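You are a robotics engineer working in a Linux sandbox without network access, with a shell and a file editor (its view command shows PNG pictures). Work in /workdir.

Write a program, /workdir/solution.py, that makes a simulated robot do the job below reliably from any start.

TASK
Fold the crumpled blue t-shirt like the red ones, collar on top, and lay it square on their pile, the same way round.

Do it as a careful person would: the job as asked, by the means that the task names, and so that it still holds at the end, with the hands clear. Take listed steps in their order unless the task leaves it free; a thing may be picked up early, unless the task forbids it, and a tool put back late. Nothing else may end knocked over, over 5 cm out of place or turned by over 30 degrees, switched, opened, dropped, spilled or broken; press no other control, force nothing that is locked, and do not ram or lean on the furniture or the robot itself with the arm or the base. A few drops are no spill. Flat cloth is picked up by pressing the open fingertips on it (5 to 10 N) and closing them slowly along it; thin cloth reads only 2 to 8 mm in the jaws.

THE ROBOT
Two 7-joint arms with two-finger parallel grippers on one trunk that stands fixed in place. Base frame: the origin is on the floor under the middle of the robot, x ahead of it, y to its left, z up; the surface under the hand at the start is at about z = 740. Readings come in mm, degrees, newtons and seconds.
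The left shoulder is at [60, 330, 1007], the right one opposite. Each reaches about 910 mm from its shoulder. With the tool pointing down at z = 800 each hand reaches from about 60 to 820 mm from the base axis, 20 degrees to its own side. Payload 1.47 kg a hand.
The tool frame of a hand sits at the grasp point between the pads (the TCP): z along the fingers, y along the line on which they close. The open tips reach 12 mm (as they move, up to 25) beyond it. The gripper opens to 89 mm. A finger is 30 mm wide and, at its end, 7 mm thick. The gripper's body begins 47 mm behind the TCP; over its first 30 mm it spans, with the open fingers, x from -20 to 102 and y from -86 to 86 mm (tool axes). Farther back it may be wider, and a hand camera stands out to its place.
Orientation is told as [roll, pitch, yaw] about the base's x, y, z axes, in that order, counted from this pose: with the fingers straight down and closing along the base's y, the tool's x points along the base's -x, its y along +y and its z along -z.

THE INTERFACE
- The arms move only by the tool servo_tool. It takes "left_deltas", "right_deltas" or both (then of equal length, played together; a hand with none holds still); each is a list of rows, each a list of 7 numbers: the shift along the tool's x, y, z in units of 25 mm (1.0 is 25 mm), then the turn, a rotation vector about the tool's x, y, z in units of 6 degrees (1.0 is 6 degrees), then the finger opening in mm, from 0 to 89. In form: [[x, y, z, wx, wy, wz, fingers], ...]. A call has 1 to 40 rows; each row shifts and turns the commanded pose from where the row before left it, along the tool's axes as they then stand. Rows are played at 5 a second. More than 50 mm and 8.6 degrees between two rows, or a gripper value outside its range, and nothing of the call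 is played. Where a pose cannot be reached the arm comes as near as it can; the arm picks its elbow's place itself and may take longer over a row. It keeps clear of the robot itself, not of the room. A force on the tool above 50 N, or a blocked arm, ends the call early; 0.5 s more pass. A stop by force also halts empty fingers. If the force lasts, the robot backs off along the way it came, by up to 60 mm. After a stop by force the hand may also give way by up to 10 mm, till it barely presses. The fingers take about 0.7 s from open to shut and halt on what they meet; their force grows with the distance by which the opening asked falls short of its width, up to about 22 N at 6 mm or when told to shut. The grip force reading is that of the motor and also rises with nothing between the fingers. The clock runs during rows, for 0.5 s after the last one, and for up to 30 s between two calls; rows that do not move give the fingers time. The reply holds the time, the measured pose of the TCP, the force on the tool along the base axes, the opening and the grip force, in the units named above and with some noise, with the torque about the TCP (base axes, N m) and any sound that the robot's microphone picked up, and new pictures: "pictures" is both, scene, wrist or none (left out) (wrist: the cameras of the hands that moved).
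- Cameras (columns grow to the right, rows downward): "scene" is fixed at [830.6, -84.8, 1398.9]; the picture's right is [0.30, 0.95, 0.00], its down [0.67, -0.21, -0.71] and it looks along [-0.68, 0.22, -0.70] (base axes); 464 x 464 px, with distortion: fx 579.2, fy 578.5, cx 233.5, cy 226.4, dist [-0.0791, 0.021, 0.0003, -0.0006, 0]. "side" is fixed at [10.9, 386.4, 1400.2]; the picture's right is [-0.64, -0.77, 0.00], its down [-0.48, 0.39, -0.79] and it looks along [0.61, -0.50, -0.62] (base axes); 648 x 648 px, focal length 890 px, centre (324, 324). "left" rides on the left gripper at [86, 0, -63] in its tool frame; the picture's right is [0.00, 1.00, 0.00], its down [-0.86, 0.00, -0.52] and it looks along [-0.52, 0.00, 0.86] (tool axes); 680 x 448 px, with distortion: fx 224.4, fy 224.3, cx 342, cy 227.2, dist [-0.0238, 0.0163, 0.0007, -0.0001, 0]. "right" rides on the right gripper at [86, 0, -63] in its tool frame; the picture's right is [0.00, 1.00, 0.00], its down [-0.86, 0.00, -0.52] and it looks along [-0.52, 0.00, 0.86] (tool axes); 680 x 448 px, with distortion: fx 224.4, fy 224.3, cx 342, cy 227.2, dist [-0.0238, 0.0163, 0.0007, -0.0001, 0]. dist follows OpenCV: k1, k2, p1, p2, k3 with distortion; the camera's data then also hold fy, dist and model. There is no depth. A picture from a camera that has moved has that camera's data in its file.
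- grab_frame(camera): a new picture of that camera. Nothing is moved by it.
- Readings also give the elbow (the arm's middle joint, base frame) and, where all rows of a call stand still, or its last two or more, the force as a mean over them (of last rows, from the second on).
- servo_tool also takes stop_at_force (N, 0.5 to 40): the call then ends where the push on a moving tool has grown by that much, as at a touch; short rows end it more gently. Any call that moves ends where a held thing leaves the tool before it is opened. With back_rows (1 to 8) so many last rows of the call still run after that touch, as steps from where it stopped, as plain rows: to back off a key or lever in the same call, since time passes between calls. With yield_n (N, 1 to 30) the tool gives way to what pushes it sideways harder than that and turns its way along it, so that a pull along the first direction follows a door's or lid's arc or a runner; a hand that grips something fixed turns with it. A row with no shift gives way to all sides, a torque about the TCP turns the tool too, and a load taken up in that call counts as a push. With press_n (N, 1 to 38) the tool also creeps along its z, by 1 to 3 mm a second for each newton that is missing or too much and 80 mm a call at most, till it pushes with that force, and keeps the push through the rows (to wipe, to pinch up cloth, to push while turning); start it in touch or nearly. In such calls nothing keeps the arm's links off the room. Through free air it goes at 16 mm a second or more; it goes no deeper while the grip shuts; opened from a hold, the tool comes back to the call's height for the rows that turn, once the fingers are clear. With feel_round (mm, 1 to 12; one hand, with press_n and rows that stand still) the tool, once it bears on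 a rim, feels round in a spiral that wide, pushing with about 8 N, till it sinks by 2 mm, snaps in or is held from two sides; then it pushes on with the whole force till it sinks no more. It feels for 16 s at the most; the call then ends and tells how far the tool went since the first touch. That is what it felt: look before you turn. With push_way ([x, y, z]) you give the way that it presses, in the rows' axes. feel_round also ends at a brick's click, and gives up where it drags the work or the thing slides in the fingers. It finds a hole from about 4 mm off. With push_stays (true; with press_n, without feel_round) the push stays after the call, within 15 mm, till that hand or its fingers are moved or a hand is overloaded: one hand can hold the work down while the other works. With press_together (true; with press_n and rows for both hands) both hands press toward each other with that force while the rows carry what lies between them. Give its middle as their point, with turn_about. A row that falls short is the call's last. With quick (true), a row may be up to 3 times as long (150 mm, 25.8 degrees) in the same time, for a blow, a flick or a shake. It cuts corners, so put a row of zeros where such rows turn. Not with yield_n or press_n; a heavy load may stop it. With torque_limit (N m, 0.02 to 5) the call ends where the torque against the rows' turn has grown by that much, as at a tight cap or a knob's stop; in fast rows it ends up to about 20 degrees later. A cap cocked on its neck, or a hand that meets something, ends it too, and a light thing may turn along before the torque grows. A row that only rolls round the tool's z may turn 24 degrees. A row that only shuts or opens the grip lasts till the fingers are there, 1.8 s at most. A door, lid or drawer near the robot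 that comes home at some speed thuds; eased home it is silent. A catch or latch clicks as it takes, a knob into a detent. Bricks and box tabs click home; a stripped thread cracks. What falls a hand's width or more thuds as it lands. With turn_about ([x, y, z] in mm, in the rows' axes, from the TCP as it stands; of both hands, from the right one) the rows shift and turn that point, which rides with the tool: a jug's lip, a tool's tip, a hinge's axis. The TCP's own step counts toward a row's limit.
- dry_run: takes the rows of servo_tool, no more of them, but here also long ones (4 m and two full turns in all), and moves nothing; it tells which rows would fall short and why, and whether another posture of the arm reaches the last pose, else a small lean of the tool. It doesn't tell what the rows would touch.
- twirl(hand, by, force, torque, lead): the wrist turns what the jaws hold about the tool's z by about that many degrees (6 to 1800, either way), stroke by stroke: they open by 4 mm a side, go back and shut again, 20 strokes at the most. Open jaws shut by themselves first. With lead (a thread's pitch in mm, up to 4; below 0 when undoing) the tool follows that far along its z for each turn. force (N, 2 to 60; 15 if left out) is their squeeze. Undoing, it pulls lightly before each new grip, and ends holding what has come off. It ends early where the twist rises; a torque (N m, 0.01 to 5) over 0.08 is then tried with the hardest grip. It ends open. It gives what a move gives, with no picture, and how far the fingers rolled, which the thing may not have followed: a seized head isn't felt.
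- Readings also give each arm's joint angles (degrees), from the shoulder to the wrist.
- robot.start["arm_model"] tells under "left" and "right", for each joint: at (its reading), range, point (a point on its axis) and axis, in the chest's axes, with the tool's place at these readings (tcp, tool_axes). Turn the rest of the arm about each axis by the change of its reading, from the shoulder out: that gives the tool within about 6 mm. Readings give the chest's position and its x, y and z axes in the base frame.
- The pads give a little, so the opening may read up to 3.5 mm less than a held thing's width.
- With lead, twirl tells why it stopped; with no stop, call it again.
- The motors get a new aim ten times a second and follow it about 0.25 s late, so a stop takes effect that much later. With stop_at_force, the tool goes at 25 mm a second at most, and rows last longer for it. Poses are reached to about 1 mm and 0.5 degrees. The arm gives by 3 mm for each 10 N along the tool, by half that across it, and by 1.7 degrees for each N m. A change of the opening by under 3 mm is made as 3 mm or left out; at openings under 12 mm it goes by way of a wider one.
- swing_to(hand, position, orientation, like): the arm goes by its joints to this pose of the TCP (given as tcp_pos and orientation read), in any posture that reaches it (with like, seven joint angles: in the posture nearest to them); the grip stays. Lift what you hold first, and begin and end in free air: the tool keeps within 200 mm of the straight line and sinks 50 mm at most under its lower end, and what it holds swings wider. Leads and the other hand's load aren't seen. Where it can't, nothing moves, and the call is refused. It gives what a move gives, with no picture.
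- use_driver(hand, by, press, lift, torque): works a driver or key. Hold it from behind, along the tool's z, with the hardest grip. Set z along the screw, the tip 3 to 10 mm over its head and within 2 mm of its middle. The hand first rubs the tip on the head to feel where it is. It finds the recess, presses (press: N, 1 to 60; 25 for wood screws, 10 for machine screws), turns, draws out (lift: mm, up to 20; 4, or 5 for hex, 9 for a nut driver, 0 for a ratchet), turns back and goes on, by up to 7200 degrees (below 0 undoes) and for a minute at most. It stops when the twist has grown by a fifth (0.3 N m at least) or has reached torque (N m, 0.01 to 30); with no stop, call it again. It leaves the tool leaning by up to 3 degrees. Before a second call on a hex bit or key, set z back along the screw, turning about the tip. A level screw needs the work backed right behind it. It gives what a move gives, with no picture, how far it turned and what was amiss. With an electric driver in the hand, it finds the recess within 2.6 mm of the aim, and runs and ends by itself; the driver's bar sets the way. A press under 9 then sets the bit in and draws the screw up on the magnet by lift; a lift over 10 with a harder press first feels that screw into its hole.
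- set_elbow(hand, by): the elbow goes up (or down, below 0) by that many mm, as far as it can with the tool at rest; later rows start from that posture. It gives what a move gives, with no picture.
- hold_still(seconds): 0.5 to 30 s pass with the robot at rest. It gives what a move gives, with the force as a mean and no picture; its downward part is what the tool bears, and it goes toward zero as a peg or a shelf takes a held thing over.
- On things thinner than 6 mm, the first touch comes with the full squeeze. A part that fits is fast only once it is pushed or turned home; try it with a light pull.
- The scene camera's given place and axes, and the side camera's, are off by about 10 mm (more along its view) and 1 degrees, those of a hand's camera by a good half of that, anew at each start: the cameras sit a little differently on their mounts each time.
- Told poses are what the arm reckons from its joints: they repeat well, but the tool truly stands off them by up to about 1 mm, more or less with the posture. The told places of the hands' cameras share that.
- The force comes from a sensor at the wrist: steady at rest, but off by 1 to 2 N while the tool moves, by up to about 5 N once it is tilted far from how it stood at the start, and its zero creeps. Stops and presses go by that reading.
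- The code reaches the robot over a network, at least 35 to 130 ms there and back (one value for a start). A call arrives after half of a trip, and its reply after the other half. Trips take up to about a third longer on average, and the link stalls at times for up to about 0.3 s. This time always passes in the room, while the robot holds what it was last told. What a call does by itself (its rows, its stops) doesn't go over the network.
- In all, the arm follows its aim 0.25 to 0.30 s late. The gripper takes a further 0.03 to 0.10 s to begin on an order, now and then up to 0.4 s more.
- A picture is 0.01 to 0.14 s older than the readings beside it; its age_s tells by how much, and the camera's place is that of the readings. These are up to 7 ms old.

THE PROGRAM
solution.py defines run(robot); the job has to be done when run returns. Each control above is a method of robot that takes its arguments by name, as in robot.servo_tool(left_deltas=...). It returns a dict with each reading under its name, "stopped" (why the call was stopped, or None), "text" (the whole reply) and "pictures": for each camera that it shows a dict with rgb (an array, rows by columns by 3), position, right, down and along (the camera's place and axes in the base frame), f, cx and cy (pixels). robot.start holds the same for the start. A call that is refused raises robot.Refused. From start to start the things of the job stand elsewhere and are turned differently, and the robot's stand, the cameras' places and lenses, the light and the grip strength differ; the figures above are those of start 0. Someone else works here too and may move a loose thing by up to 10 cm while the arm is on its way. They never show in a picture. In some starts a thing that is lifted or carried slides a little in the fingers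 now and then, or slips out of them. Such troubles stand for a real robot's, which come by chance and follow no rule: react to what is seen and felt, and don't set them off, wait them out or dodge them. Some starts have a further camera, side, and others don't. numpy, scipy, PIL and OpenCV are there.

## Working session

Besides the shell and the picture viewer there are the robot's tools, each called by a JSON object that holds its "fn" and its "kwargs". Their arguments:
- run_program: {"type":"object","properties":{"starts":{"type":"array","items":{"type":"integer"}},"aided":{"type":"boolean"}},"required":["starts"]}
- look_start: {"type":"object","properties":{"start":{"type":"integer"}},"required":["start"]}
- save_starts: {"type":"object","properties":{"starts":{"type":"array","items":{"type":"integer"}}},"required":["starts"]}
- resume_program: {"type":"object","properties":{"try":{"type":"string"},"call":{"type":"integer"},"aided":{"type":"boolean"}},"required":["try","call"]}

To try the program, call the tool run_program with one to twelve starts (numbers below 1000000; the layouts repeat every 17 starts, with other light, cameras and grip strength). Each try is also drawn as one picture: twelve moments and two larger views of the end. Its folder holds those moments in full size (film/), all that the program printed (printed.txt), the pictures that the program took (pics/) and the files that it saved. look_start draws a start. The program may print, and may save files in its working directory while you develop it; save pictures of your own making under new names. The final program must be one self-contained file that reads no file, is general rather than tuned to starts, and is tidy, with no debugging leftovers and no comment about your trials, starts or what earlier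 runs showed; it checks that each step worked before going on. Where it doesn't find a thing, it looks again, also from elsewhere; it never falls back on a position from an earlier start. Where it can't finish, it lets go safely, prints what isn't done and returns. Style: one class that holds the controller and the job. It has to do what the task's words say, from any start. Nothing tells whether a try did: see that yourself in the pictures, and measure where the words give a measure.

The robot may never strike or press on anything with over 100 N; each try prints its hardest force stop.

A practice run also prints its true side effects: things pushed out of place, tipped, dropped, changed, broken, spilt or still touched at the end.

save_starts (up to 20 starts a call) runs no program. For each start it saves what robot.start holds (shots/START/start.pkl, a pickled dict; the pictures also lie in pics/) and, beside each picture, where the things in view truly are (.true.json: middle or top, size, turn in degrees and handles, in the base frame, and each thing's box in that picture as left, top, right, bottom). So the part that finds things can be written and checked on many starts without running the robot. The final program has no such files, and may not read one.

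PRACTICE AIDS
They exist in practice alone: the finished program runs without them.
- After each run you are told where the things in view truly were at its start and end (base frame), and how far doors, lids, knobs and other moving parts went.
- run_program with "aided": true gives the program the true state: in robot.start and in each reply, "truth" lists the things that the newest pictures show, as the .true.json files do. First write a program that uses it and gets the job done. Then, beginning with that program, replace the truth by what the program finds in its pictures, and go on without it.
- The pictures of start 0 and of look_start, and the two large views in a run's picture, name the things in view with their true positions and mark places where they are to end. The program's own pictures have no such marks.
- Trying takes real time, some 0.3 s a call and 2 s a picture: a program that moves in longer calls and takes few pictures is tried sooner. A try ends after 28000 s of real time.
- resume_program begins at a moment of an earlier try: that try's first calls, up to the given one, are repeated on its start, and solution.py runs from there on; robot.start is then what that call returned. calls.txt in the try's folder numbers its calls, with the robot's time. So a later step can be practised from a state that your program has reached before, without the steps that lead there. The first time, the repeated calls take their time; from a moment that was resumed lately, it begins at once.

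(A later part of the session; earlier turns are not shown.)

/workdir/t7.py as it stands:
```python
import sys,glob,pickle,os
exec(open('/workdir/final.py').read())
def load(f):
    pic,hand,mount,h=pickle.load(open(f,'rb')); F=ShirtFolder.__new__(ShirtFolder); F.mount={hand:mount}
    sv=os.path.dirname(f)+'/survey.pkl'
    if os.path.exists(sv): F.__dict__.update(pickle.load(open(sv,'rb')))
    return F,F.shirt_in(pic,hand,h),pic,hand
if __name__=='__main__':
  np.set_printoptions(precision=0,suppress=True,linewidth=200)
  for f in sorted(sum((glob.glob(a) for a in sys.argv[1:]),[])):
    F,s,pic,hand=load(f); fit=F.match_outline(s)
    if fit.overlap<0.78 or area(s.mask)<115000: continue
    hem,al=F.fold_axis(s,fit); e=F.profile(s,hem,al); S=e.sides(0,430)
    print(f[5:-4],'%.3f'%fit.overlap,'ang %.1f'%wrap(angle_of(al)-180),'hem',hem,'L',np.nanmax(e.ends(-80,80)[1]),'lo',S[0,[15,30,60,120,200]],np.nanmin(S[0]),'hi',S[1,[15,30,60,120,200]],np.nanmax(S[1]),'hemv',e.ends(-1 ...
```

```bash
cd /workdir; cat src/d_spread.py src/e_fold.py src/dev.py
```

```text
    # ------------------------------------------------------------------ spreading out

    def survey(self):
        """Set up the cameras, find the pile and choose the working place. Gives where the shirt is."""
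        pictures = self.now['pictures']
        uncalibrated = [hand for hand in SIDE if not self.calibrate(hand, pictures[hand])]
        shirts = [self.shirt_in(pictures[hand], hand, 20) for hand in SIDE]
        shirts = [shirt for shirt in shirts if shirt is not None]
        start = min(shirts, key=lambda shirt: area(shirt.mask)).centre if shirts else np.array([520.0, 0.0])
        self.middle = start[1]
        hand, picture = self.find_pile([start + shift for shift in ((-60, -380), (-60, -700), (-60, 380), (-60, 0))])
        for each in uncalibrated:
            self.calibrate(each, self.robot.grab_frame(camera=each)['pictures'][each])
        x, y = self.pile.centre
        self.free_side = 1 if start[1] > y else -1
        self.middle = y + self.free_side * np.clip(-self.free_side * y, 372, 540)
        self.table_edge = self.edge_in(picture, hand, y + 300 * self.free_side) or x - 130
        self.collar_x = max(self.table_edge + 30, 295)
        return start

    def find_pile(self, guesses):
        """Look down on the pile at the guessed places in turn. Gives the picture that shows it."""
        for attempt in range(len(guesses) + 1):
            point = guesses.pop(0)
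            hand, picture = self.picture_of(point)
            pile = self.pile_in(picture, hand)
            if pile is not None and (attempt > 1 or np.linalg.norm(pile.centre - point) < 170):
                self.pile = pile
                return hand, picture
            if pile is not None:
                guesses.insert(0, pile.centre)
            elif not guesses:
                break
        raise RuntimeError('the pile of red shirts is not to be seen')

    def line(self):
        """Middle, bearing and length of the line from the right fingertips to the left ones."""
        left, right = self.aim['left'][:2], self.aim['right'][:2]
        return (left + right) / 2, 90 + wrap(angle_of(left - right) - 90), np.linalg.norm(left - right)

    def abreast(self, stations, span, twist=None):
        """Waypoints for both hands, span apart, at stations of (middle, bearing of their line, height).

        With twist the hands turn along with their line; without it they face away from their shoulders.
        """
        ways = {hand: [] for hand in SIDE}
        for middle, bearing, height in stations:
            for hand, side in SIDE.items():
                point = middle + side * span / 2 * way(bearing)
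                heading = angle_of(point - SHOULDER[hand][:2]) if twist is None else bearing - 90 + side * twist
                ways[hand].append(self.reaching(hand, point, height, heading))
        return ways

    def carry(self, ways, pace=STEADY, **options):
        """Move what is held. True if every hand got there and still holds it."""
        return self.go(ways, **pace, **options) and all(self.holds(hand) for hand in ways)

    def lift(self, middle, bearing, height, twist=None):
        """Lift the cloth in both hands to that place, a little slack between them."""
        start, turn, span = self.line()
        count = 2 + int(abs(bearing - turn) // 30)
        stations = [(start + (middle - start) * k / count, turn + (bearing - turn) * k / count,
                     120 + (height - 120) * k / count) for k in range(1, count + 1)]
        ways = self.abreast(stations, max(0.88 * span, min(span, 170)), twist)
        return self.carry({hand: [self.shifted(hand, np.r_[0.06 * (start - self.aim[hand][:2]), 90])] + ways[hand]
                           for hand in SIDE})

    def stretch(self, most):
        """Draw the hands apart till the cloth between them is just taut."""
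        _, bearing, span = self.line()
        apart = np.r_[way(bearing), 0]
        for _ in range(3):
            before = (self.force('right') - self.force('left')) @ apart / 2
            if self.go({hand: [self.shifted(hand, side * (most - span) / 2 * apart)] for hand, side in SIDE.items()},
                       step=5, turn=8, stop_at_force=1.8):
                break
            span = self.line()[2]
            if span > most - 10 or (self.force('right') - self.force('left')) @ apart / 2 - before > 0.7:
                break
            if not all(self.holds(hand) for hand in SIDE):
                break
        return all(self.holds(hand) for hand in SIDE)

    def put_down(self):
        """After a grip was lost: trail what still hangs from a hand over the working place."""
        holding = [hand for hand in SIDE if self.holds(hand)]
        if holding and self.aim[holding[0]][2] > TABLE + 40:
            hand = holding[0]
            other = next(each for each in SIDE if each != hand)
            self.go({other: [self.shifted(other, [0, 0, 0], 60)] * 2 + [self.clear_of_table(other, 260)]}, **STEADY)
            points = [np.array([self.collar_x + x, self.middle]) for x in (330, 300, 30)]
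            self.go({other: [self.parked(other)], hand: [self.clear_of_table(hand, 400)]}, **STEADY)
            self.go({hand: [self.reaching(hand, point, height, angle_of(point - SHOULDER[hand][:2]))
                            for point, height in zip(points, (440, 380, 25))]}, **STEADY)
        self.let_go()

    def lay_by_tips(self, spots, across):
        """Hang the shirt from two of its tips and trail it out on the table.

        Laid across, its trailing corners end one behind the other, so that either hand can
        take either one. Gives the way in which they trail, or None.
        """
        high = np.array([self.collar_x + 190, self.middle])
        if not (self.pinch(spots) and self.lift(high, np.clip(self.line()[1], 70, 110), 480) and self.stretch(520)):
            return self.put_down()
        span = self.line()[2] - 16
        across = across and span < 340
        if across:
            side = self.free_side
            x = max(self.table_edge + 85, 350) + span / 2
            y = side * max(side * self.pile.centre[1] + 215, 30)
            stations = [((high + [x, y - 60 * side]) / 2, 90 + 40 * side, 490)]
            stations += [(np.array([x, y + on * side]), 90 + turn * side, height)
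                         for on, turn, height in ((-60, 80, 490), (40, 80, 420), (160, 78, 280), (280, 66, 140))]
        else:
            stations = [(np.array([self.collar_x + x, self.middle]), 90, height)
                        for x, height in ((370, 460), (330, 350), (170, 210), (0, 140))]
        if not self.carry(self.abreast(stations, span)):
            return self.put_down()
        self.let_go()
        return np.array([0.0, -self.free_side] if across else [1.0, 0.0])

    def lay_by_hem(self, spots, twist):
        """Hang the shirt from its hem and draw it out flat, the hem away from the robot."""
        def station(x, height):
            return np.array([self.collar_x + x, self.middle]), 90, height

        if not (self.pinch(spots, 54) and self.lift(*station(70, 470), twist) and self.stretch(330)):
            return self.put_down()
        span = min(self.line()[2] - 6, 282)
        ways = self.abreast([station(*each) for each in HEM_PATH], span, twist)
        last = self.abreast([station(LENGTH - 30, 12)], span, -45)
        if not self.carry({hand: ways[hand] + last[hand] for hand in SIDE}):
            return self.put_down()
        self.go({hand: [self.shifted(hand, [out, out * side, up], 30) for out, up in ((0, 0), (3, 0), (22, 0), (34, 70))]
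                 for hand, side in SIDE.items()}, **GENTLE)

    def hem_spots(self, shirt, hem_way, face_up):
        """Spots at the hem's corners, shared out so that the shirt will be laid face down; or None."""
        spots = {}
        for hand, side in SIDE.items():
            out = unit(hem_way + side * (-1 if face_up else 1) * left_of(hem_way))
            spots[hand] = self.spot(self.extreme(shirt, out), out, depth=28)
        line = spots['left'].edge - spots['right'].edge
        bearing = 90 + wrap(angle_of(line) - 90)
        if not (170 < np.linalg.norm(line) < 360 and -20 < bearing < 200):
            return None
        for hand, side in SIDE.items():
            spots[hand].heading = bearing - 90 - 45 * side
        return spots

    def share_out(self, first, second):
        """Give each hand the spot that lies more to its side."""
        cost = [np.linalg.norm(a.edge - SHOULDER['left'][:2]) ** 2 + np.linalg.norm(b.edge - SHOULDER['right'][:2]) ** 2
                for a, b in ((first, second), (second, first))]
        return dict(zip(SIDE, (first, second) if cost[0] < cost[1] else (second, first)))

    def tip_spots(self, shirt, far_apart):
        """Spots at two tips of the shirt: its two ends, or neighbours about a hem's width apart."""
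        hull = cv2.approxPolyDP(cv2.convexHull(shirt.rim.astype(np.float32)), 4 if far_apart else 22, True)[:, 0]
        if far_apart or len(hull) < 3:
            pair = max(((a, b) for a in hull for b in hull), key=lambda pair: np.linalg.norm(pair[0] - pair[1]))
        else:
            pair = min(zip(hull, np.roll(hull, 1, 0)), key=lambda pair: abs(np.linalg.norm(pair[0] - pair[1]) - 310))
        outs = [unit(tip - shirt.centre) for tip in pair]
        near = [SimpleNamespace(rim=shirt.rim[np.linalg.norm(shirt.rim - tip, axis=1) < 40]) for tip in pair]
        return self.share_out(*(self.spot(self.extreme(part, out), out) for part, out in zip(near, outs)))

    def lies_ready(self, shirt, slack):
        """Whether the shirt lies flat, face down and square to the robot, to within slack."""
        fit = self.match_outline(shirt)
        if shirt.face_up or fit.overlap < 0.84 or fit.along[0] > -0.98 or abs(fit.hem[1] - self.middle) > 70:
            return False
        edges = self.profile(shirt, *self.fold_axis(shirt, fit))
        shortfalls = [300 - np.diff(edges.sides(30, 200), axis=0).min(), 422 - np.nanmax(edges.ends(-80, 80)),
                      np.abs(edges.ends(-130, 130)[0]).max() - 12, 188 - np.nanmax(np.abs(edges.sides(250, 340)), 1).min()]
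        return np.max(shortfalls) < slack

    def spread(self, point):
        """Get the shirt flat and face down with its collar toward the robot. Gives it as it then lies."""
        hem_way, across, hem_lays, held_by = None, True, 0, 'tips'
        for _ in range(TRIES):
            shirt = self.look(point)
            if hem_way is None and self.lies_ready(shirt, 5 * max(hem_lays - 1, 1)):
                return shirt
            fit = self.match_outline(shirt)
            edges = self.profile(shirt, fit.hem, fit.along)
            lies_open = fit.overlap > 0.72
            if lies_open and hem_way is None and held_by == 'tips':
                hem_way = -fit.along
            spots = None if hem_way is None else self.hem_spots(shirt, hem_way, shirt.face_up)
            if spots:
                hem_way = self.lay_by_hem(spots, TW)
                hem_lays, held_by = hem_lays + 1, 'corners'
            elif lies_open and held_by == 'corners' and not shirt.face_up and fit.along[0] < -0.9:
                hem_way = self.lay_by_hem({
                    hand: self.spot(edges.at(np.nanmin(edges.ends(u - 10, u + 10)), u), -fit.along, depth=30,
                                    heading=-90 * side, swing=30 * side)
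                    for hand, side in SIDE.items() for u in [-side * 92]}, -55)
                hem_lays, held_by = hem_lays + 1, 'hem'
            elif lies_open:
                hem_way = self.lay_by_tips(self.share_out(*(
                    self.spot(edges.at(np.nanmax(edges.ends(u - 10, u + 10)), u), fit.along, ease=4) for u in (-115, 115))),
                    shirt.face_up or fit.along[0] > 0)
                held_by = 'tips'
            else:
                bundle = area(shirt.mask) < 60000
                hem_way = self.lay_by_tips(self.tip_spots(shirt, bundle), across and bundle)
                across, held_by = across and not bundle, 'tips'
            sideways = hem_way is not None and hem_way[0] == 0
            point = np.array([self.collar_x + 200, self.line()[0][1] - 100 * self.free_side if sideways else self.middle])
        raise RuntimeError('the shirt could not be spread out')

    # ------------------------------------------------------------------ folding

    def arc(self, hand, start, end, shares, height, lean, dodge=(0, 0)):
        """Poses on the low arc along which a gripped edge is turned over, ending at that height."""
        top = 0.35 * np.linalg.norm(end - start)
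        return [self.reaching(hand, start + share * (end - start), top * (4 * share * (1 - share)) ** 0.9 + height * share ** 0.5,
                              self.aim[hand][3], lean + share * np.array(dodge)) for share in shares]

    def stroke_off(self, hand, onward, length):
        """Poses with which the fingers open and stroke the gripped edge flat."""
        return [self.shifted(hand, np.r_[on * onward, up], 30)
                for on, up in ((8, 0), (14, 0), (length - 15, 1), (length, 10), (length, 70))]

    @staticmethod
    def slip_off(pose):
        """Poses with which the leaning fingers open and draw back along themselves."""
        back = -tool_frame(pose)[1][:, 2]
        return [np.r_[pose[:3] + off * back + [0, 0, up], pose[3:6], OPEN] for off, up in ((2, 4), (6, 6), (35, 6), (60, 25))]

    def fold_axis(self, shirt, fit):
        """Middle of the hem and the way from there to the middle of the collar."""
        edges = self.profile(shirt, fit.hem, fit.along)
        waist = edges.at(140, np.nanmedian(edges.sides(100, 180).mean(0)))
        top = np.interp(np.abs(np.arange(-120, 121)), *np.array(HALF_OUTLINE[:2:-1]).T[::-1])
        offset = min(range(-35, 36), key=lambda u: np.nanstd(edges.ends(u - 120, u + 120)[1] - top))
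        along = unit(edges.at(LENGTH, offset) - waist)
        return waist + along * np.nanmedian(self.profile(shirt, waist - 140 * along, along).ends(-90, 90)[0] - 140), along

    def fold_side(self, shirt, hem, along, near, height):
        """Fold one side over the back: the hand on that side takes the sleeve, the other one the hem."""
        far, side = OTHER[near], -SIDE[near]
        edges = self.profile(shirt, hem, along)
        sleeve = 270 + np.nanargmax(ndimage.uniform_filter1d(np.nanmax(side * edges.sides(270, 335), 0), 30) - 0.15 * np.arange(66))

        def spot_at(v, **posture):
            return self.spot(edges.at(v, side * np.nanmax(side * edges.sides(v - 12, v + 12))), side * left_of(along), **posture)

        corners = (spot_at(v, swing=-30 * SIDE[far]) for v in range(HEM_GRIP, 120, 6))
        spots = {near: spot_at(sleeve, tilt=16, ease=3),
                 far: next((spot for spot in corners if self.grip_posture(far, spot, 4)), None)}
        if spots[far] is None:
            return False
        ends = {hand: spot.edge + spot.out * (self.pile.width - 2 * (spot.edge - hem) @ spot.out + spot.depth + BEND[hand == near])
                for hand, spot in spots.items()}
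        if not self.pinch(spots):
            return False
        ways = {}
        for hand, spot in spots.items():
            facing = way(self.aim[hand][3])
            lean = facing * (self.aim[hand][4:6] @ facing)
            dodge = (-16, 26 * SIDE[hand]) if hand == near else -spot.out * max(0, LEAN + lean @ spot.out)
            ways[hand] = self.arc(hand, spot.edge - spot.depth * spot.out, ends[hand], (0.15, 0.5, 0.82, 1),
                                  height + 8 if hand == near else 14, lean, dodge)
        if not self.carry(ways, GENTLE, pictures='wrist'):
            return False
        self.go({far: self.slip_off(self.aim[far])}, **STEADY)
        self.go({far: [self.shifted(far, [0, 200 * SIDE[far], 110]), self.parked(far) + [0, 50 * SIDE[far], 0, 0, 0, 0, 0]]}, **FAST)
        laid = self.reaching(near, ends[near], height, self.aim[near][3], -LEAN * spots[near].out - (16, 0))
        return self.carry({near: [laid]}, pictures='wrist') and self.go({near: self.slip_off(laid)}, **GENTLE)

    def fold_sides(self, shirt):
        """Fold both sides in. Gives the shirt as it then lies, the middle of its hem and the way to its collar."""
        hem, along = self.fold_axis(shirt, self.match_outline(shirt))
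        for near, height in zip(('right', 'left')[::self.free_side], (15, 22)):
            for _ in range(3):
                done = self.fold_side(shirt, hem, along, near, height)
                self.let_go()
                shirt = self.look(hem + along * LENGTH / 2, 6)
                if done:
                    break
            else:
                raise RuntimeError('a side of the shirt could not be folded in')
        return shirt, hem, along

    def strip_frame(self, shirt, hem, along):
        """The frame set anew on the middle line and the end of the folded shirt."""
        edges = self.profile(shirt, hem, along)
        first, last = np.nanmedian(edges.ends(-55, 55)[0]), np.nanmax(edges.ends(-80, 80)[1])
        middles = edges.sides(first + 20, last - 45).mean(0)
        slope, offset = np.polyfit(int(first + 20) + np.arange(len(middles)), middles, 1)
        return edges.at(first, offset + slope * first), unit(along + slope * left_of(along))

    def fold_in_half(self, shirt, hem, along):
        """Draw the shirt within easy reach and bring its shoulders over to the hem, so that the collar lies on top."""
        for _ in range(3):
            hem, along = self.strip_frame(shirt, hem, along)
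            edges = self.profile(shirt, hem, along)
            length = np.nanmax(edges.ends(-80, 80)[1])
            spots = {hand: self.spot(edges.at(np.nanmax(edges.ends(u - 12, u + 12)[1]), u), along, depth=32,
                                     heading=90 * side, tilt=-4, ease=0 if SOFT else 4)
                     for hand, side in SIDE.items() for u in [-side * 68]}
            if self.pinch(spots, soft=SOFT):
                break
            self.let_go()
            shirt = self.look(hem + along * LENGTH / 2, 8)
        else:
            raise RuntimeError('the shirt could not be folded in half')
        draw = max(0, hem[0] - 640)
        overlap = 2 * TOP_LENGTH + 30 - length
        starts, ends, ways = {}, {}, {}
        for hand, spot in spots.items():
            grip = spot.edge - spot.depth * along
            starts[hand] = grip + draw * along
            ends[hand] = starts[hand] + (length - overlap - 8 - 2 * (grip - hem) @ along) * along
            lean = np.array([0, 8 * SIDE[hand]])
            ways[hand] = [self.reaching(hand, point, 16, self.aim[hand][3], lean) for point in (grip, starts[hand])]
            ways[hand] += self.arc(hand, starts[hand], ends[hand], (0.15, 0.4, 0.6), 17, lean)
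        if self.carry(ways, GENTLE, pictures='wrist'):
            expected = self.spot(hem + draw * along, -along)
            seen = [edge for edge in (self.find_edge(hand, expected, 50) for hand in SIDE) if edge is not None]
            shift = np.mean(seen, 0) - expected.edge if seen else 0
            if self.carry({hand: self.arc(hand, starts[hand], ends[hand] + shift, (0.82, 1), 17, np.array([0, 8 * side]))
                           for hand, side in SIDE.items()}, GENTLE):
                self.go({hand: self.stroke_off(hand, -along, 60) for hand in SIDE}, **GENTLE)
                return expected.edge + shift + (TOP_LENGTH - overlap) * along, -along
        raise RuntimeError('the shirt slipped while it was folded in half')

    # ------------------------------------------------------------------ laying it on the pile

    def lay_on_pile(self, fold, along):
        """Carry the folded shirt by its sides near the collar, which keeps the loose ends shut."""
        for _ in range(3):
            shirt = self.look(fold + along * TOP_LENGTH / 2, 14)
            fold, along = self.strip_frame(shirt, fold, along)
            edges = self.profile(shirt, fold, along)
            length = np.nanmax(edges.ends(-80, 80)[1])
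            hang = length - 78
            spots = {hand: self.spot(edges.at(hang, side * np.nanmax(side * edges.sides(hang - 12, hang + 12))),
                                     side * left_of(along), depth=40, thick=THICK, heading=0, ease=0 if SOFT else 4)
                     for hand, side in SIDE.items()}
            if self.pinch(spots, width=64, soft=SOFT):
                break
            self.let_go()
        else:
            raise RuntimeError('the folded shirt could not be picked up')
        grips = {hand: (spot.edge - spot.depth * spot.out - fold) @ left_of(along) + 4 * SIDE[hand]
                 for hand, spot in spots.items()}

        def ways(origin, turn, stations, tilt=8):
            return {hand: [self.reaching(hand, origin + v * way(turn) + grips[hand] * left_of(way(turn)), height, turn,
                                         30 * side * left_of(way(turn)) - tilt * way(turn))
                           for v, height in stations] for hand, side in SIDE.items()}

        def target():
            return self.pile.centre + 3 * way(self.pile.angle) - 4 * left_of(way(self.pile.angle)) \
                - length / 2 * way(self.pile.angle)

        held = self.carry(ways(fold, angle_of(along), [(hang - 10, 60), (hang - 70, 170), (30, 270)]), GENTLE)
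        held = held and self.carry(ways(target(), self.pile.angle, [(max(-65, 250 - target()[0]), 270)], 14), pictures='wrist')
        if held:
            self.seen = [self.pile_in(self.now['pictures'][hand], hand) for hand in SIDE]
        held = held and self.carry(ways(target(), self.pile.angle, [(-8, hang + 55), (hang / 2, hang / 2 + 52), (hang, 58)]), GENTLE)
        if not held:
            raise RuntimeError('the folded shirt slipped')
        aside = np.r_[left_of(way(self.pile.angle)), 0]
        self.go({hand: [self.shifted(hand, side * out * aside + [0, 0, up], 24) for out, up in ((2, 0), (4, 0), (35, 6), (55, 60))]
                 for hand, side in SIDE.items()}, **GENTLE)

    def run(self):
        try:
            shirt = self.spread(self.survey())
            self.lay_on_pile(*self.fold_in_half(*self.fold_sides(shirt)))
            self.look(self.pile.centre, 56)
        except (RuntimeError, self.robot.Refused) as reason:
            print('Not done:', reason)
            self.let_go()


HEM_GRIP, BEND, TOP_LENGTH, LEAN, OPEN, SOFT, THICK = 22, (10, 8), 222, 35, 26, False, 15
TRIES = 12
TW, HEM_PATH = -10, ((-115, 455), (-40, 390), (290, 90))


def run(robot):
    ShirtFolder(robot).run()

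# ---- development wrapper
import os, time, pickle, traceback
np.set_printoptions(legacy='1.25', suppress=True, precision=1)
def log(*a):
    with open('log.txt','a') as f: print(*a,file=f)
I=lambda v:','.join('%.0f'%a for a in np.ravel(v))
def startno(): return int(os.getcwd().split('start')[-1].split('_')[0])
class Spy:
    film=True
    def __init__(s,r,n=0): s.r=r; s.start=r.start; s.Refused=r.Refused; s.n=n; s.t0=time.time(); s.last=s.moved=r.start
    def __getattr__(s,name):
        def f(**kw):
            if s.film and name=='servo_tool' and 'pictures' not in kw and not kw.get('quick') and (len(kw.get('left_deltas') or kw['right_deltas'])>3 and any(kw[k][-1][6]==0 for k in kw if 'deltas' in k)): kw['pictures']='both' if 'stop_at_force' in kw else 'wrist'
            L=getattr(s.r,name)(**kw); s.n+=1; s.last=L
            if s.film and name=='servo_tool':
                for k,p in (L.get('pictures') or {}).items():
                    cv2.imwrite('c%03d_%s.jpg'%(s.n,k[:2]),p['rgb'][:,:,::-1]); pickle.dump({a:b for a,b in p.items() if a!='rgb'},open('c%03d_%s.cam'%(s.n,k[:2]),'wb'))
            if name=='servo_tool':
                log('%d t=%.1f re=%.0f n%d'%(s.n,L['clock'],time.time()-s.t0,len(kw.get('left_deltas') or kw['right_deltas'])),*['%s %s o%s F%s w%.1f|'%(h[0],I(L[h+'_tcp_pos']),I(L[h+'_orientation']),I(L[h+'_wrist_force']),L[h+'_gripper_width']) for h in SIDE if h+'_deltas' in kw],(L['stopped'] or '')[:40 if 'as was asked' in (L['stopped'] or '') else 400],*['!!'+l[:170] for l in L['text'].split(chr(10)) if 'short' in l or 'could not' in l or 'sound' in l or 'heard' in l])
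            if name!='grab_frame': s.moved=L
            if name in('grab_frame','swing_to'): log('  J',name,s.n,I(s.moved['left_joint angles']),'|',I(s.moved['right_joint angles']))
            return L
        return f
def show(x):
    if isinstance(x,SimpleNamespace): return '('+' '.join(k+'='+show(v) for k,v in vars(x).items() if k not in('mask','rim','thick','swing','tilt','depth','heading','ease','mark'))+')'
    if isinstance(x,dict): return ' '.join(str(k)[:1]+':'+show(v) for k,v in x.items()) if 'rgb' not in x else 'pic'
    if isinstance(x,(tuple,list)): return '['+' '.join(show(v) for v in x)+']'
    if isinstance(x,np.ndarray): return ','.join('%.3g'%a for a in x.ravel()[:8])
    if isinstance(x,(float,np.floating)): return '%.3g'%x
    return str(x)
def trace(name,args=False):
    g=getattr(ShirtFolder,name); static=isinstance(ShirtFolder.__dict__[name],staticmethod)
    def f(*a,**k):
        if args: log('>>',name,show(a[1:]),show(k))
        r=g(*a,**k)
        if not args: log('  =',name,show(r))
        return r
    setattr(ShirtFolder,name,staticmethod(f) if static else f)
def snap(F,picture,hand,height,centre,tag=''):
    rgb=picture['rgb']; s=np.arange(300,-300,-1.0); P=np.stack(np.meshgrid(centre[0]+s,centre[1]+s,indexing='ij'),-1)
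    px=project(remounted(picture,F.mount[hand]),np.concatenate([P,np.full((600,600,1),TABLE+height)],-1)).astype(np.float32)
    o=cv2.remap(rgb,px,None,cv2.INTER_CUBIC)[:,:,::-1].copy()
    for d in range(-3,4):
        x=round(centre[0]/100)*100+d*100; v=int(centre[0]+300-x); cv2.line(o,(0,v),(8,v),(0,0,255)); cv2.putText(o,'%d'%x,(9,v+4),0,0.45,(0,0,255))
        y=round(centre[1]/100)*100+d*100; u=int(centre[1]+300-y); cv2.line(o,(u,600),(u,592),(0,0,255)); cv2.putText(o,'%d'%y,(u-12,590),0,0.45,(0,0,255))
    cv2.putText(o,'%s c%d %s'%(os.path.basename(os.getcwd()),F.robot.n,tag),(50,20),0,0.6,(0,255,255),2)
    cv2.imwrite('look_%03d.png'%F.robot.n,o)
_shirt_in=ShirtFolder.shirt_in
def shirt_in(F,picture,hand,height=4):
    r=_shirt_in(F,picture,hand,height)
    if r is not None and F.robot.n:
        snap(F,picture,hand,height,(r.rim.min(0)+r.rim.max(0))/2); log('  = shirt',F.robot.n,show(r),'area',area(r.mask))
        pickle.dump((dict(picture),hand,F.mount[hand],height),open('look_%03d.pkl'%F.robot.n,'wb'))
        for t in F.robot.last.get('truth') or []:
            if 'blue' in t['name']: log('   TRUTH',np.array(t['own_corners']+[t['neck']]).astype(int).tolist(),t['lies_open'],t['top_z'])
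    return r
ShirtFolder.shirt_in=shirt_in
for n_ in('match_outline','pile_in','print_in','edge_in','find_edge','lies_ready','fold_axis','strip_frame'): trace(n_)
for n_ in('put_down','pinch','lay_on_pile'): trace(n_,True)
def resumed(robot,n):
    """a folder at a later moment: survey results and camera mounts come from the earlier try"""
    F=ShirtFolder(Spy(robot,n)); F.__dict__.update(pickle.load(open('/workdir/v/survey_%d.pkl'%startno(),'rb')))
    for h in SIDE:
        w=robot.start[h+'_gripper_width']; F.aim[h][6]=0 if w<15 else min(89,w)
    return F
_survey=ShirtFolder.survey
def survey(F):
    r=_survey(F); d={k:v for k,v in vars(F).items() if k not in('robot','now','aim')}; log('survey',show({k[:1]:v for k,v in d.items()}))
    try: pickle.dump(d,open('survey.pkl','wb'))
    except Exception as e: log(e)
    return r
ShirtFolder.survey=survey
def truth_now(F,h,tag):
    L=F.robot.grab_frame(camera=h); cv2.imwrite('side_%s.png'%tag,L['pictures'][h]['rgb'][::-1,::-1,::-1])
    for t in L.get('truth') or []:
        if 'blue' in t['name']: log('   SIDE',tag,t['lies_open'],t['top_z'],t['corners'])
def side_view(F,tag):
    P=F.pile.centre+[0,215]
    F.go({'left':[F.reaching('left',P,200,90,(0,30),89),F.reaching('left',P,45,90,(0,30),89)]},**FAST) if False else None
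    F.go({'right':[F.clear_of_table('right',220),F.reaching('right',F.pile.centre+[-40,-120],300,0,(0,0),89)],'left':[F.clear_of_table('left',220),F.reaching('left',P,150,90,(0,25),89),F.reaching('left',P,50,90,(0,25),89)]},**FAST)
    truth_now(F,'left',tag)
def after(F): pass
def run(robot):
    try:
        F=ShirtFolder(Spy(robot)); F.run(); after(F)
    except Exception: log(traceback.format_exc()); raise
```

```bash
cd /workdir; ls runs | tail -20; ls runs/016*start354*/ | head -100; cat m.py; cat mock.py; cat t9.py
```

```text
015_start259
015_start277
015_start295
015_start313
015_start338
015_start354
015_start373
015_start384
016_start204
016_start222
016_start240
016_start249
016_start259
016_start277
016_start295
016_start313
016_start338
016_start354
016_start373
016_start384
c005_le.cam
c005_le.jpg
c005_ri.cam
c005_ri.jpg
c008_le.cam
c008_le.jpg
c008_ri.cam
c008_ri.jpg
c009_le.cam
c009_le.jpg
c009_ri.cam
c009_ri.jpg
c010_le.cam
c010_le.jpg
c010_ri.cam
c010_ri.jpg
c010_sc.cam
c010_sc.jpg
c011_le.cam
c011_le.jpg
c011_ri.cam
c011_ri.jpg
c015_le.cam
c015_le.jpg
c015_ri.cam
c015_ri.jpg
c019_le.cam
c019_le.jpg
c019_ri.cam
c019_ri.jpg
c020_le.cam
c020_le.jpg
c020_ri.cam
c020_ri.jpg
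c021_le.cam
c021_le.jpg
c021_ri.cam
c021_ri.jpg
c021_sc.cam
c021_sc.jpg
c022_le.cam
c022_le.jpg
c022_ri.cam
c022_ri.jpg
c026_le.cam
c026_le.jpg
c026_ri.cam
c026_ri.jpg
c029_le.cam
c029_le.jpg
c029_ri.cam
c029_ri.jpg
c030_le.cam
c030_le.jpg
c030_ri.cam
c030_ri.jpg
c033_ri.cam
c033_ri.jpg
c039_le.cam
c039_le.jpg
c039_ri.cam
c039_ri.jpg
c042_le.cam
c042_le.jpg
c042_ri.cam
c042_ri.jpg
c043_le.cam
c043_le.jpg
c043_ri.cam
c043_ri.jpg
c046_le.cam
c046_le.jpg
c051_le.cam
c051_le.jpg
c051_ri.cam
c051_ri.jpg
c054_le.cam
c054_le.jpg
c054_ri.cam
c054_ri.jpg
c055_le.cam
c055_le.jpg
c055_ri.cam
c055_ri.jpg
c056_le.cam
c056_le.jpg
c056_ri.cam
c056_ri.jpg
c061_le.cam
c061_le.jpg
c061_ri.cam
c061_ri.jpg
c065_le.cam
c065_le.jpg
c065_ri.cam
c065_ri.jpg
c066_le.cam
c066_le.jpg
c066_ri.cam
c066_ri.jpg
import sys,cv2,numpy as np,glob
# m.py COLS files...   or  m.py r RUN from to starts... (one row a start)
if sys.argv[1]=='r':
    a,b=int(sys.argv[3]),int(sys.argv[4]); rows=[sorted(glob.glob(f'runs/{sys.argv[2]}_start{k}/look_*.png'))[a:b or None] for k in sys.argv[5:]]
    cols=max(map(len,rows)); fs=[f for r in rows for f in r+[None]*(cols-len(r))]
else: cols=int(sys.argv[1]); fs=sys.argv[2:]
s=min(600,1560//cols)
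ims=[cv2.resize(cv2.imread(f),(s,s),interpolation=cv2.INTER_AREA) if f else np.zeros((s,s,3),np.uint8) for f in fs]
while len(ims)%cols: ims.append(ims[0]*0)
cv2.imwrite('v/m.png',np.vstack([np.hstack(ims[i:i+cols]) for i in range(0,len(ims),cols)]))
import sys,pickle,os,shutil,types
shutil.rmtree('/tmp/mock_start0',ignore_errors=True); os.makedirs('/tmp/mock_start0'); os.chdir('/tmp/mock_start0')
exec(open('/workdir/solution.py').read())
sys.path.insert(0,'/workdir'); import lib
PILES=[(425,-295),(525,-344),(375,-345),(525,-700),(425,-395),(425,-245),(425,-345),(475,-394),(475,-245),(525,-145),(425,-295),(575,-394),(475,-394),(425,-245),(525,-444),(375,-295),(375,-395)]
HEAP=[(519,114),(622,49),(490,-12),(608,-337),(516,24),(405,157),(509,73),(545,34),(571,84),(572,182),(544,131),(597,-15),(579,14),(513,89),(604,-123),(468,123),(457,-44)]
def body(s,h):
    p,R=s.p[h],s.R[h]; z=R[:,2]; w=p-247*z; d=SHOULDER[h]-w; j=w+76*unit(d-(d@z)*z); L=min(np.linalg.norm(j-SHOULDER[h]),648); e=unit(j-SHOULDER[h])
    a=(298**2-351**2+L*L)/(2*L); el=SHOULDER[h]+a*e+np.sqrt(max(298**2-a*a,0))*unit([0,0,1]-e[2]*e)
    seg=lambda a,b,r,n=12:np.c_[np.linspace(a,b,n),np.full(n,r)]
    g=20+s.g[h]/2
    return np.vstack([seg(p-100*z,w,45),seg(w,j,48,4),seg(j,el,48,20),seg(el,SHOULDER[h],60),seg(p+R@[0,-g,-62],p+R@[0,g,-62],22,6),seg(p+R@[0,0,-66],p+R@[85,0,-66],24,6),seg(p,p-60*z,15,3)])
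def clear(s):
    a,b=body(s,'left'),body(s,'right'); D=np.linalg.norm(a[:,None,:3]-b[None,:,:3],axis=-1)-a[:,None,3]-b[None,:,3]
    N=['hand']*12+['off']*4+['fore']*20+['upper']*12+['body']*6+['cam']*6+['fing']*3; i,j=np.unravel_index(D.argmin(),D.shape)
    if os.environ.get('V') and D.min()<float(os.environ['V']): print(s.stage,'%.1f'%s.t,round(D.min()),N[i],N[j],*['%s %s lean %s'%(h[0],I(s.p[h]),I(np.degrees(np.arcsin(-s.R[h][:2,2])))) for h in SIDE])
    return D.min()
class Mock:
    class Refused(Exception): pass
    def __init__(s,k):
        st=pickle.load(open(f'/workdir/shots/{k}/start.pkl','rb')); s.pile=np.array(PILES[k],float); s.t=0; s.start=st
        s.p={h:np.array(st[h+'_tcp_pos']) for h in SIDE}; s.R={h:lib.rpy(*st[h+'_orientation']) for h in SIDE}; s.g={h:89 for h in SIDE}
        s.psi={h:180*np.sign(SIDE[h]*st[h+'_joint angles'][6]) for h in SIDE}
        s.shape=np.array(HEAP[k])+np.array([(-45,125),(60,70),(112,-87),(-50,-85),(-110,0)]); s.lemon=None; s.notes=set(); s.cl={}; s.stage=''
    def pic(s,h):
        R=s.R[h]; p=dict(position=s.p[h]+R@CAMERA,right=R@[0,1,0],down=R@[-.857,0,-.515],along=R@[-.515,0,.857],f=224.,cx=340.,cy=224.)
        im=np.full((448,680,3),(190,110,60),np.uint8)
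        def poly(P,z,c):
            P=np.array(P,float); Q=np.concatenate([np.linspace(a,b,60) for a,b in zip(P,np.roll(P,-1,0))]); d=np.c_[Q,np.full(len(Q),z)]-p['position']
            zz=np.maximum(d@p['along'],20); uv=np.c_[d@p['right']/zz*224+340,d@p['down']/zz*224+224]
            cv2.fillPoly(im,[np.round(uv*8).astype(np.int32)],c,shift=3)
        xe=s.pile[0]-200; poly([(xe,-1200),(xe,1200),(xe+800,1200),(xe+800,-1200)],740,(170,170,160))
        poly(s.pile+[(-107,-93),(-107,93),(107,93),(107,-93)],774,(150,50,30)); el=np.array([way(a)*[27,40] for a in range(0,360,20)])
        poly(s.pile+[-58,0]+el,781,(220,180,20)); poly(s.shape,744+s.__dict__.get('z',0),(30,80,140))
        if s.lemon is not None: poly(s.lemon+el,750,(220,180,20))
        p['rgb']=im; return p
    def reply(s,cams=(),stopped=None):
        L=dict(clock=s.t,stopped=stopped,text='',pictures={h:s.pic(h) for h in cams})
        for h in SIDE:
            low=s.p[h][2]+24.5*s.R[h][2,2]<760
            L.update({h+'_tcp_pos':s.p[h].tolist(),h+'_orientation':lib.torpy(s.R[h]).tolist(),h+'_wrist_force':[0,-SIDE[h]*2*bool(stopped),6*low],h+'_gripper_width':max(s.g[h],4),h+'_joint angles':[0.]*6+[SIDE[h]*(s.psi[h]-angle_of(s.p[h]-SHOULDER[h]))]})
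        return L
    def grab_frame(s,camera): return dict(pictures=s.reply([camera])['pictures'])
    def servo_tool(s,pictures=None,quick=False,stop_at_force=None,press_n=None,**kw):
        hs=[h for h in SIDE if h+'_deltas' in kw]; n=len(kw[hs[0]+'_deltas']); assert all(len(kw[h+'_deltas'])==n for h in hs) and n<=40
        stopped=None
        for i in range(n):
            for h in hs:
                r=np.array(kw[h+'_deltas'][i]); m=3 if quick else 1
                assert np.linalg.norm(r[:3])*25<=50*m and np.linalg.norm(r[3:6])*6<=8.6*m and 0<=r[6]<=89,(r,quick)
                a=angle_of(s.R[h][:,0]); s.p[h]=s.p[h]+s.R[h]@r[:3]*25; s.R[h]=s.R[h]@Rotation.from_rotvec(r[3:6]*6,degrees=True).as_matrix(); s.g[h]=r[6]; s.psi[h]+=wrap(angle_of(s.R[h][:,0])-a)
                d=lib.wristd(h,s.p[h],s.R[h]); tw=s.psi[h]-angle_of(s.p[h]-SHOULDER[h])
                if d>646: s.notes.add(f'{s.stage}:{h} far{int(d//10*10)}')
                if abs(tw)>140 and s.t>4: s.notes.add(f'{s.stage}:{h} twist{int(tw//10*10)}')
                if s.R[h][2,2]>-.64: s.notes.add(f'{s.stage}:{h} lean>50')
            s.t+=.2
            c=clear(s); s.cl[s.stage]=min(s.cl.get(s.stage,999),round(c))
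            if stop_at_force and np.linalg.norm(s.p['left']-s.p['right'])>275: stopped='force'; break
        s.t+=.6; return s.reply(hs if pictures else (),stopped)
def hook(name,fn):
    g=getattr(ShirtFolder,name)
    def f(F,*a,**k):
        M.stage=name; r=g(F,*a,**k); fn(F); M.stage='after '+name; return r
    setattr(ShirtFolder,name,f)
def place(F,P): return np.array([F.collar_x+432,F.middle])+np.array(P,float)*[-1,1]
def h1(F):
    c=F.line()[0]; M.shape=np.array([c[0],c[1]-215])+np.array([(-130,-30),(175,25),(150,260),(-150,230)])
def h2(F): M.shape=place(F,OUTLINE)
def h3(F):
    M.k=getattr(M,'k',0)+1
    if M.k==1: M.shape=place(F,np.c_[OUTLINE[:,0],np.maximum(OUTLINE[:,1],-90)])
    if M.k==2: M.shape=place(F,[(0,-90),(0,90),(412,90),(432,49),(424,0),(432,-49),(412,-90)])
_to=ShirtFolder.fold_side
def to(F,*a,**k):
    r=_to(F,*a,**k)
    if r: h3(F)
    return r
ShirtFolder.fold_side=to
def h4(F): M.shape=place(F,[(180,-90),(180,90),(-20,90),(-40,49),(-32,0),(-40,-49),(-20,-90)]); M.lemon=place(F,[125,0]); M.z=10; d=[F.collar_x+432-640,0]; M.shape-=d; M.lemon-=d
def h5(F): M.shape=M.shape-M.shape.mean(0)+M.pile; M.lemon=None; M.z=52
for n,f in(('lay_by_tips',h1),('lay_by_hem',h2),('fold_sides',lambda F:0),('fold_in_half',h4),('lay_on_pile',h5)): hook(n,f)
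ShirtFolder.calibrate=lambda *a:True
for k in map(int,sys.argv[1:]):
    M=Mock(k); open('log.txt','w'); run(M); print(k,round(M.t),sorted(M.notes),{k:v for k,v in M.cl.items() if v<70})
# t9.py RUN [starts] : package before the carry and on the pile
import sys,glob,re
from t7 import *
PILES=[(425,-295),(525,-344),(375,-345),(525,-700),(425,-395),(425,-245),(425,-345),(475,-394),(475,-245),(525,-145),(425,-295),(575,-394),(475,-394),(425,-245),(525,-444),(375,-295),(375,-395)]
np.set_printoptions(precision=0,suppress=True,linewidth=200)
for d in sorted(glob.glob(f'runs/{sys.argv[1]}_start*'),key=lambda d:int(d.split('start')[1])):
    k=int(d.split('start')[1])
    if len(sys.argv)>2 and str(k) not in sys.argv[2:]: continue
    fs=sorted(glob.glob(d+'/look_*.pkl')); F,s,pic,hand=load(fs[-1]); P=np.array(PILES[k%17],float)
    if np.linalg.norm(s.centre-P)>120: continue
    al=way(1); s=F.shirt_in(pic,hand,58); e=F.profile(s,P-114.5*al,al); S=e.sides(-40,260); E=e.ends(-130,130)
    c,sz,a=cv2.minAreaRect(GRID[s.mask].astype(np.float32))
    s0=load(fs[-2])[0].shirt_in(*load(fs[-2])[2:],20); c0,sz0,_=cv2.minAreaRect(GRID[s0.mask].astype(np.float32))
    print(k,'table',np.sort(sz0),'pile',np.sort(sz),'a%.0f fill %.2f'%(wrap(a-1,90),area(s.mask)/np.prod(sz)),'mid',c-P,'| out R',-S[0,[60,120,180,230]]-94.5,'L',S[1,[60,120,180,230]]-94.5,'near',-E[0,[70,130,190]],'far',E[1,[60,85,130,175,200]]-229,'| seen',F.pile.centre-P,'%.1f'%F.pile.angle)
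```

```bash
cd /workdir; python3 m.py 4 runs/016_start{354,373,204,240}/side_a.png runs/016_start{354,373,204,240}/side_b.png 2>&1 | tail -3; ls runs/016_start*/side_*; python3 t9.py 016; cat t7.py; ls runs/016_start354 | grep -v '^c[0-9]'; cat runs/016_start354/printed.txt | tail -30
```

```text
         ~~~~~~~~~~^^^^^^^^^^^^^^^^^^^^^^^^^^^^^^^^^^^^^^^^^^^^^^^^^^
cv2.error: OpenCV(4.12.0) /io/opencv/modules/imgproc/src/resize.cpp:4208: error: (-215:Assertion failed) !ssize.empty() in function 'resize'

runs/016_start222/side_a.png
runs/016_start240/side_a.png
runs/016_start240/side_b.png
runs/016_start313/side_a.png
runs/016_start313/side_b.png
runs/016_start354/side_a.png
runs/016_start354/side_b.png
runs/016_start373/side_a.png
222 table [207. 243.] pile [188. 202.] a-1 fill 0.80 mid [-117.   -7.] | out R [ 12. -60.  nan  nan] L [-12. -28.  nan  nan] near [86. 83. 96.] far [-157. -152. -143. -136. -159.] | seen [-1.  0.] -0.0
240 table [216. 225.] pile [227. 246.] a-6 fill 0.84 mid [-18.   2.] | out R [-10.  14.   6. -22.] L [18. 20. 16. 10.] near [15. 25.  2.] far [-36. -20. -13.  -8. -10.] | seen [0. 3.] 0.0
354 table [188. 218.] pile [190. 223.] a0 fill 0.92 mid [-4.  3.] | out R [-2. -4. -6. -2.] L [ 2. -2. -4.  0.] near [-4. -1. -4.] far [-12.  -6. -15. -16. -20.] | seen [-1.  5.] 0.0
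373 table [186. 228.] pile [190. 228.] a-1 fill 0.89 mid [1. 8.] | out R [-14. -10.  -6. -12.] L [-2.  2.  8. -2.] near [-4. -1. -8.] far [-12.  -4. -13. -12. -16.] | seen [0. 5.] 0.0
import sys,glob,pickle,os
exec(open('/workdir/final.py').read())
def load(f):
    pic,hand,mount,h=pickle.load(open(f,'rb')); F=ShirtFolder.__new__(ShirtFolder); F.mount={hand:mount}
    sv=os.path.dirname(f)+'/survey.pkl'
    if os.path.exists(sv): F.__dict__.update(pickle.load(open(sv,'rb')))
    return F,F.shirt_in(pic,hand,h),pic,hand
if __name__=='__main__':
  np.set_printoptions(precision=0,suppress=True,linewidth=200)
  for f in sorted(sum((glob.glob(a) for a in sys.argv[1:]),[])):
    F,s,pic,hand=load(f); fit=F.match_outline(s)
    if fit.overlap<0.78 or area(s.mask)<115000: continue
    hem,al=F.fold_axis(s,fit); e=F.profile(s,hem,al); S=e.sides(0,430)
    print(f[5:-4],'%.3f'%fit.overlap,'ang %.1f'%wrap(angle_of(al)-180),'hem',hem,'L',np.nanmax(e.ends(-80,80)[1]),'lo',S[0,[15,30,60,120,200]],np.nanmin(S[0]),'hi',S[1,[15,30,60,120,200]],np.nanmax(S[1]),'hemv',e.ends(-135,135)[0,[0,60,135,210,270]])
calls.txt
film
film.png
log.txt
look_004.pkl
look_004.png
look_014.pkl
look_014.png
look_025.pkl
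look_025.png
look_038.pkl
look_038.png
look_050.pkl
look_050.png
look_060.pkl
look_060.png
look_071.pkl
look_071.png
pics
printed.txt
side_a.png
side_b.png
solution.py
survey.pkl
```

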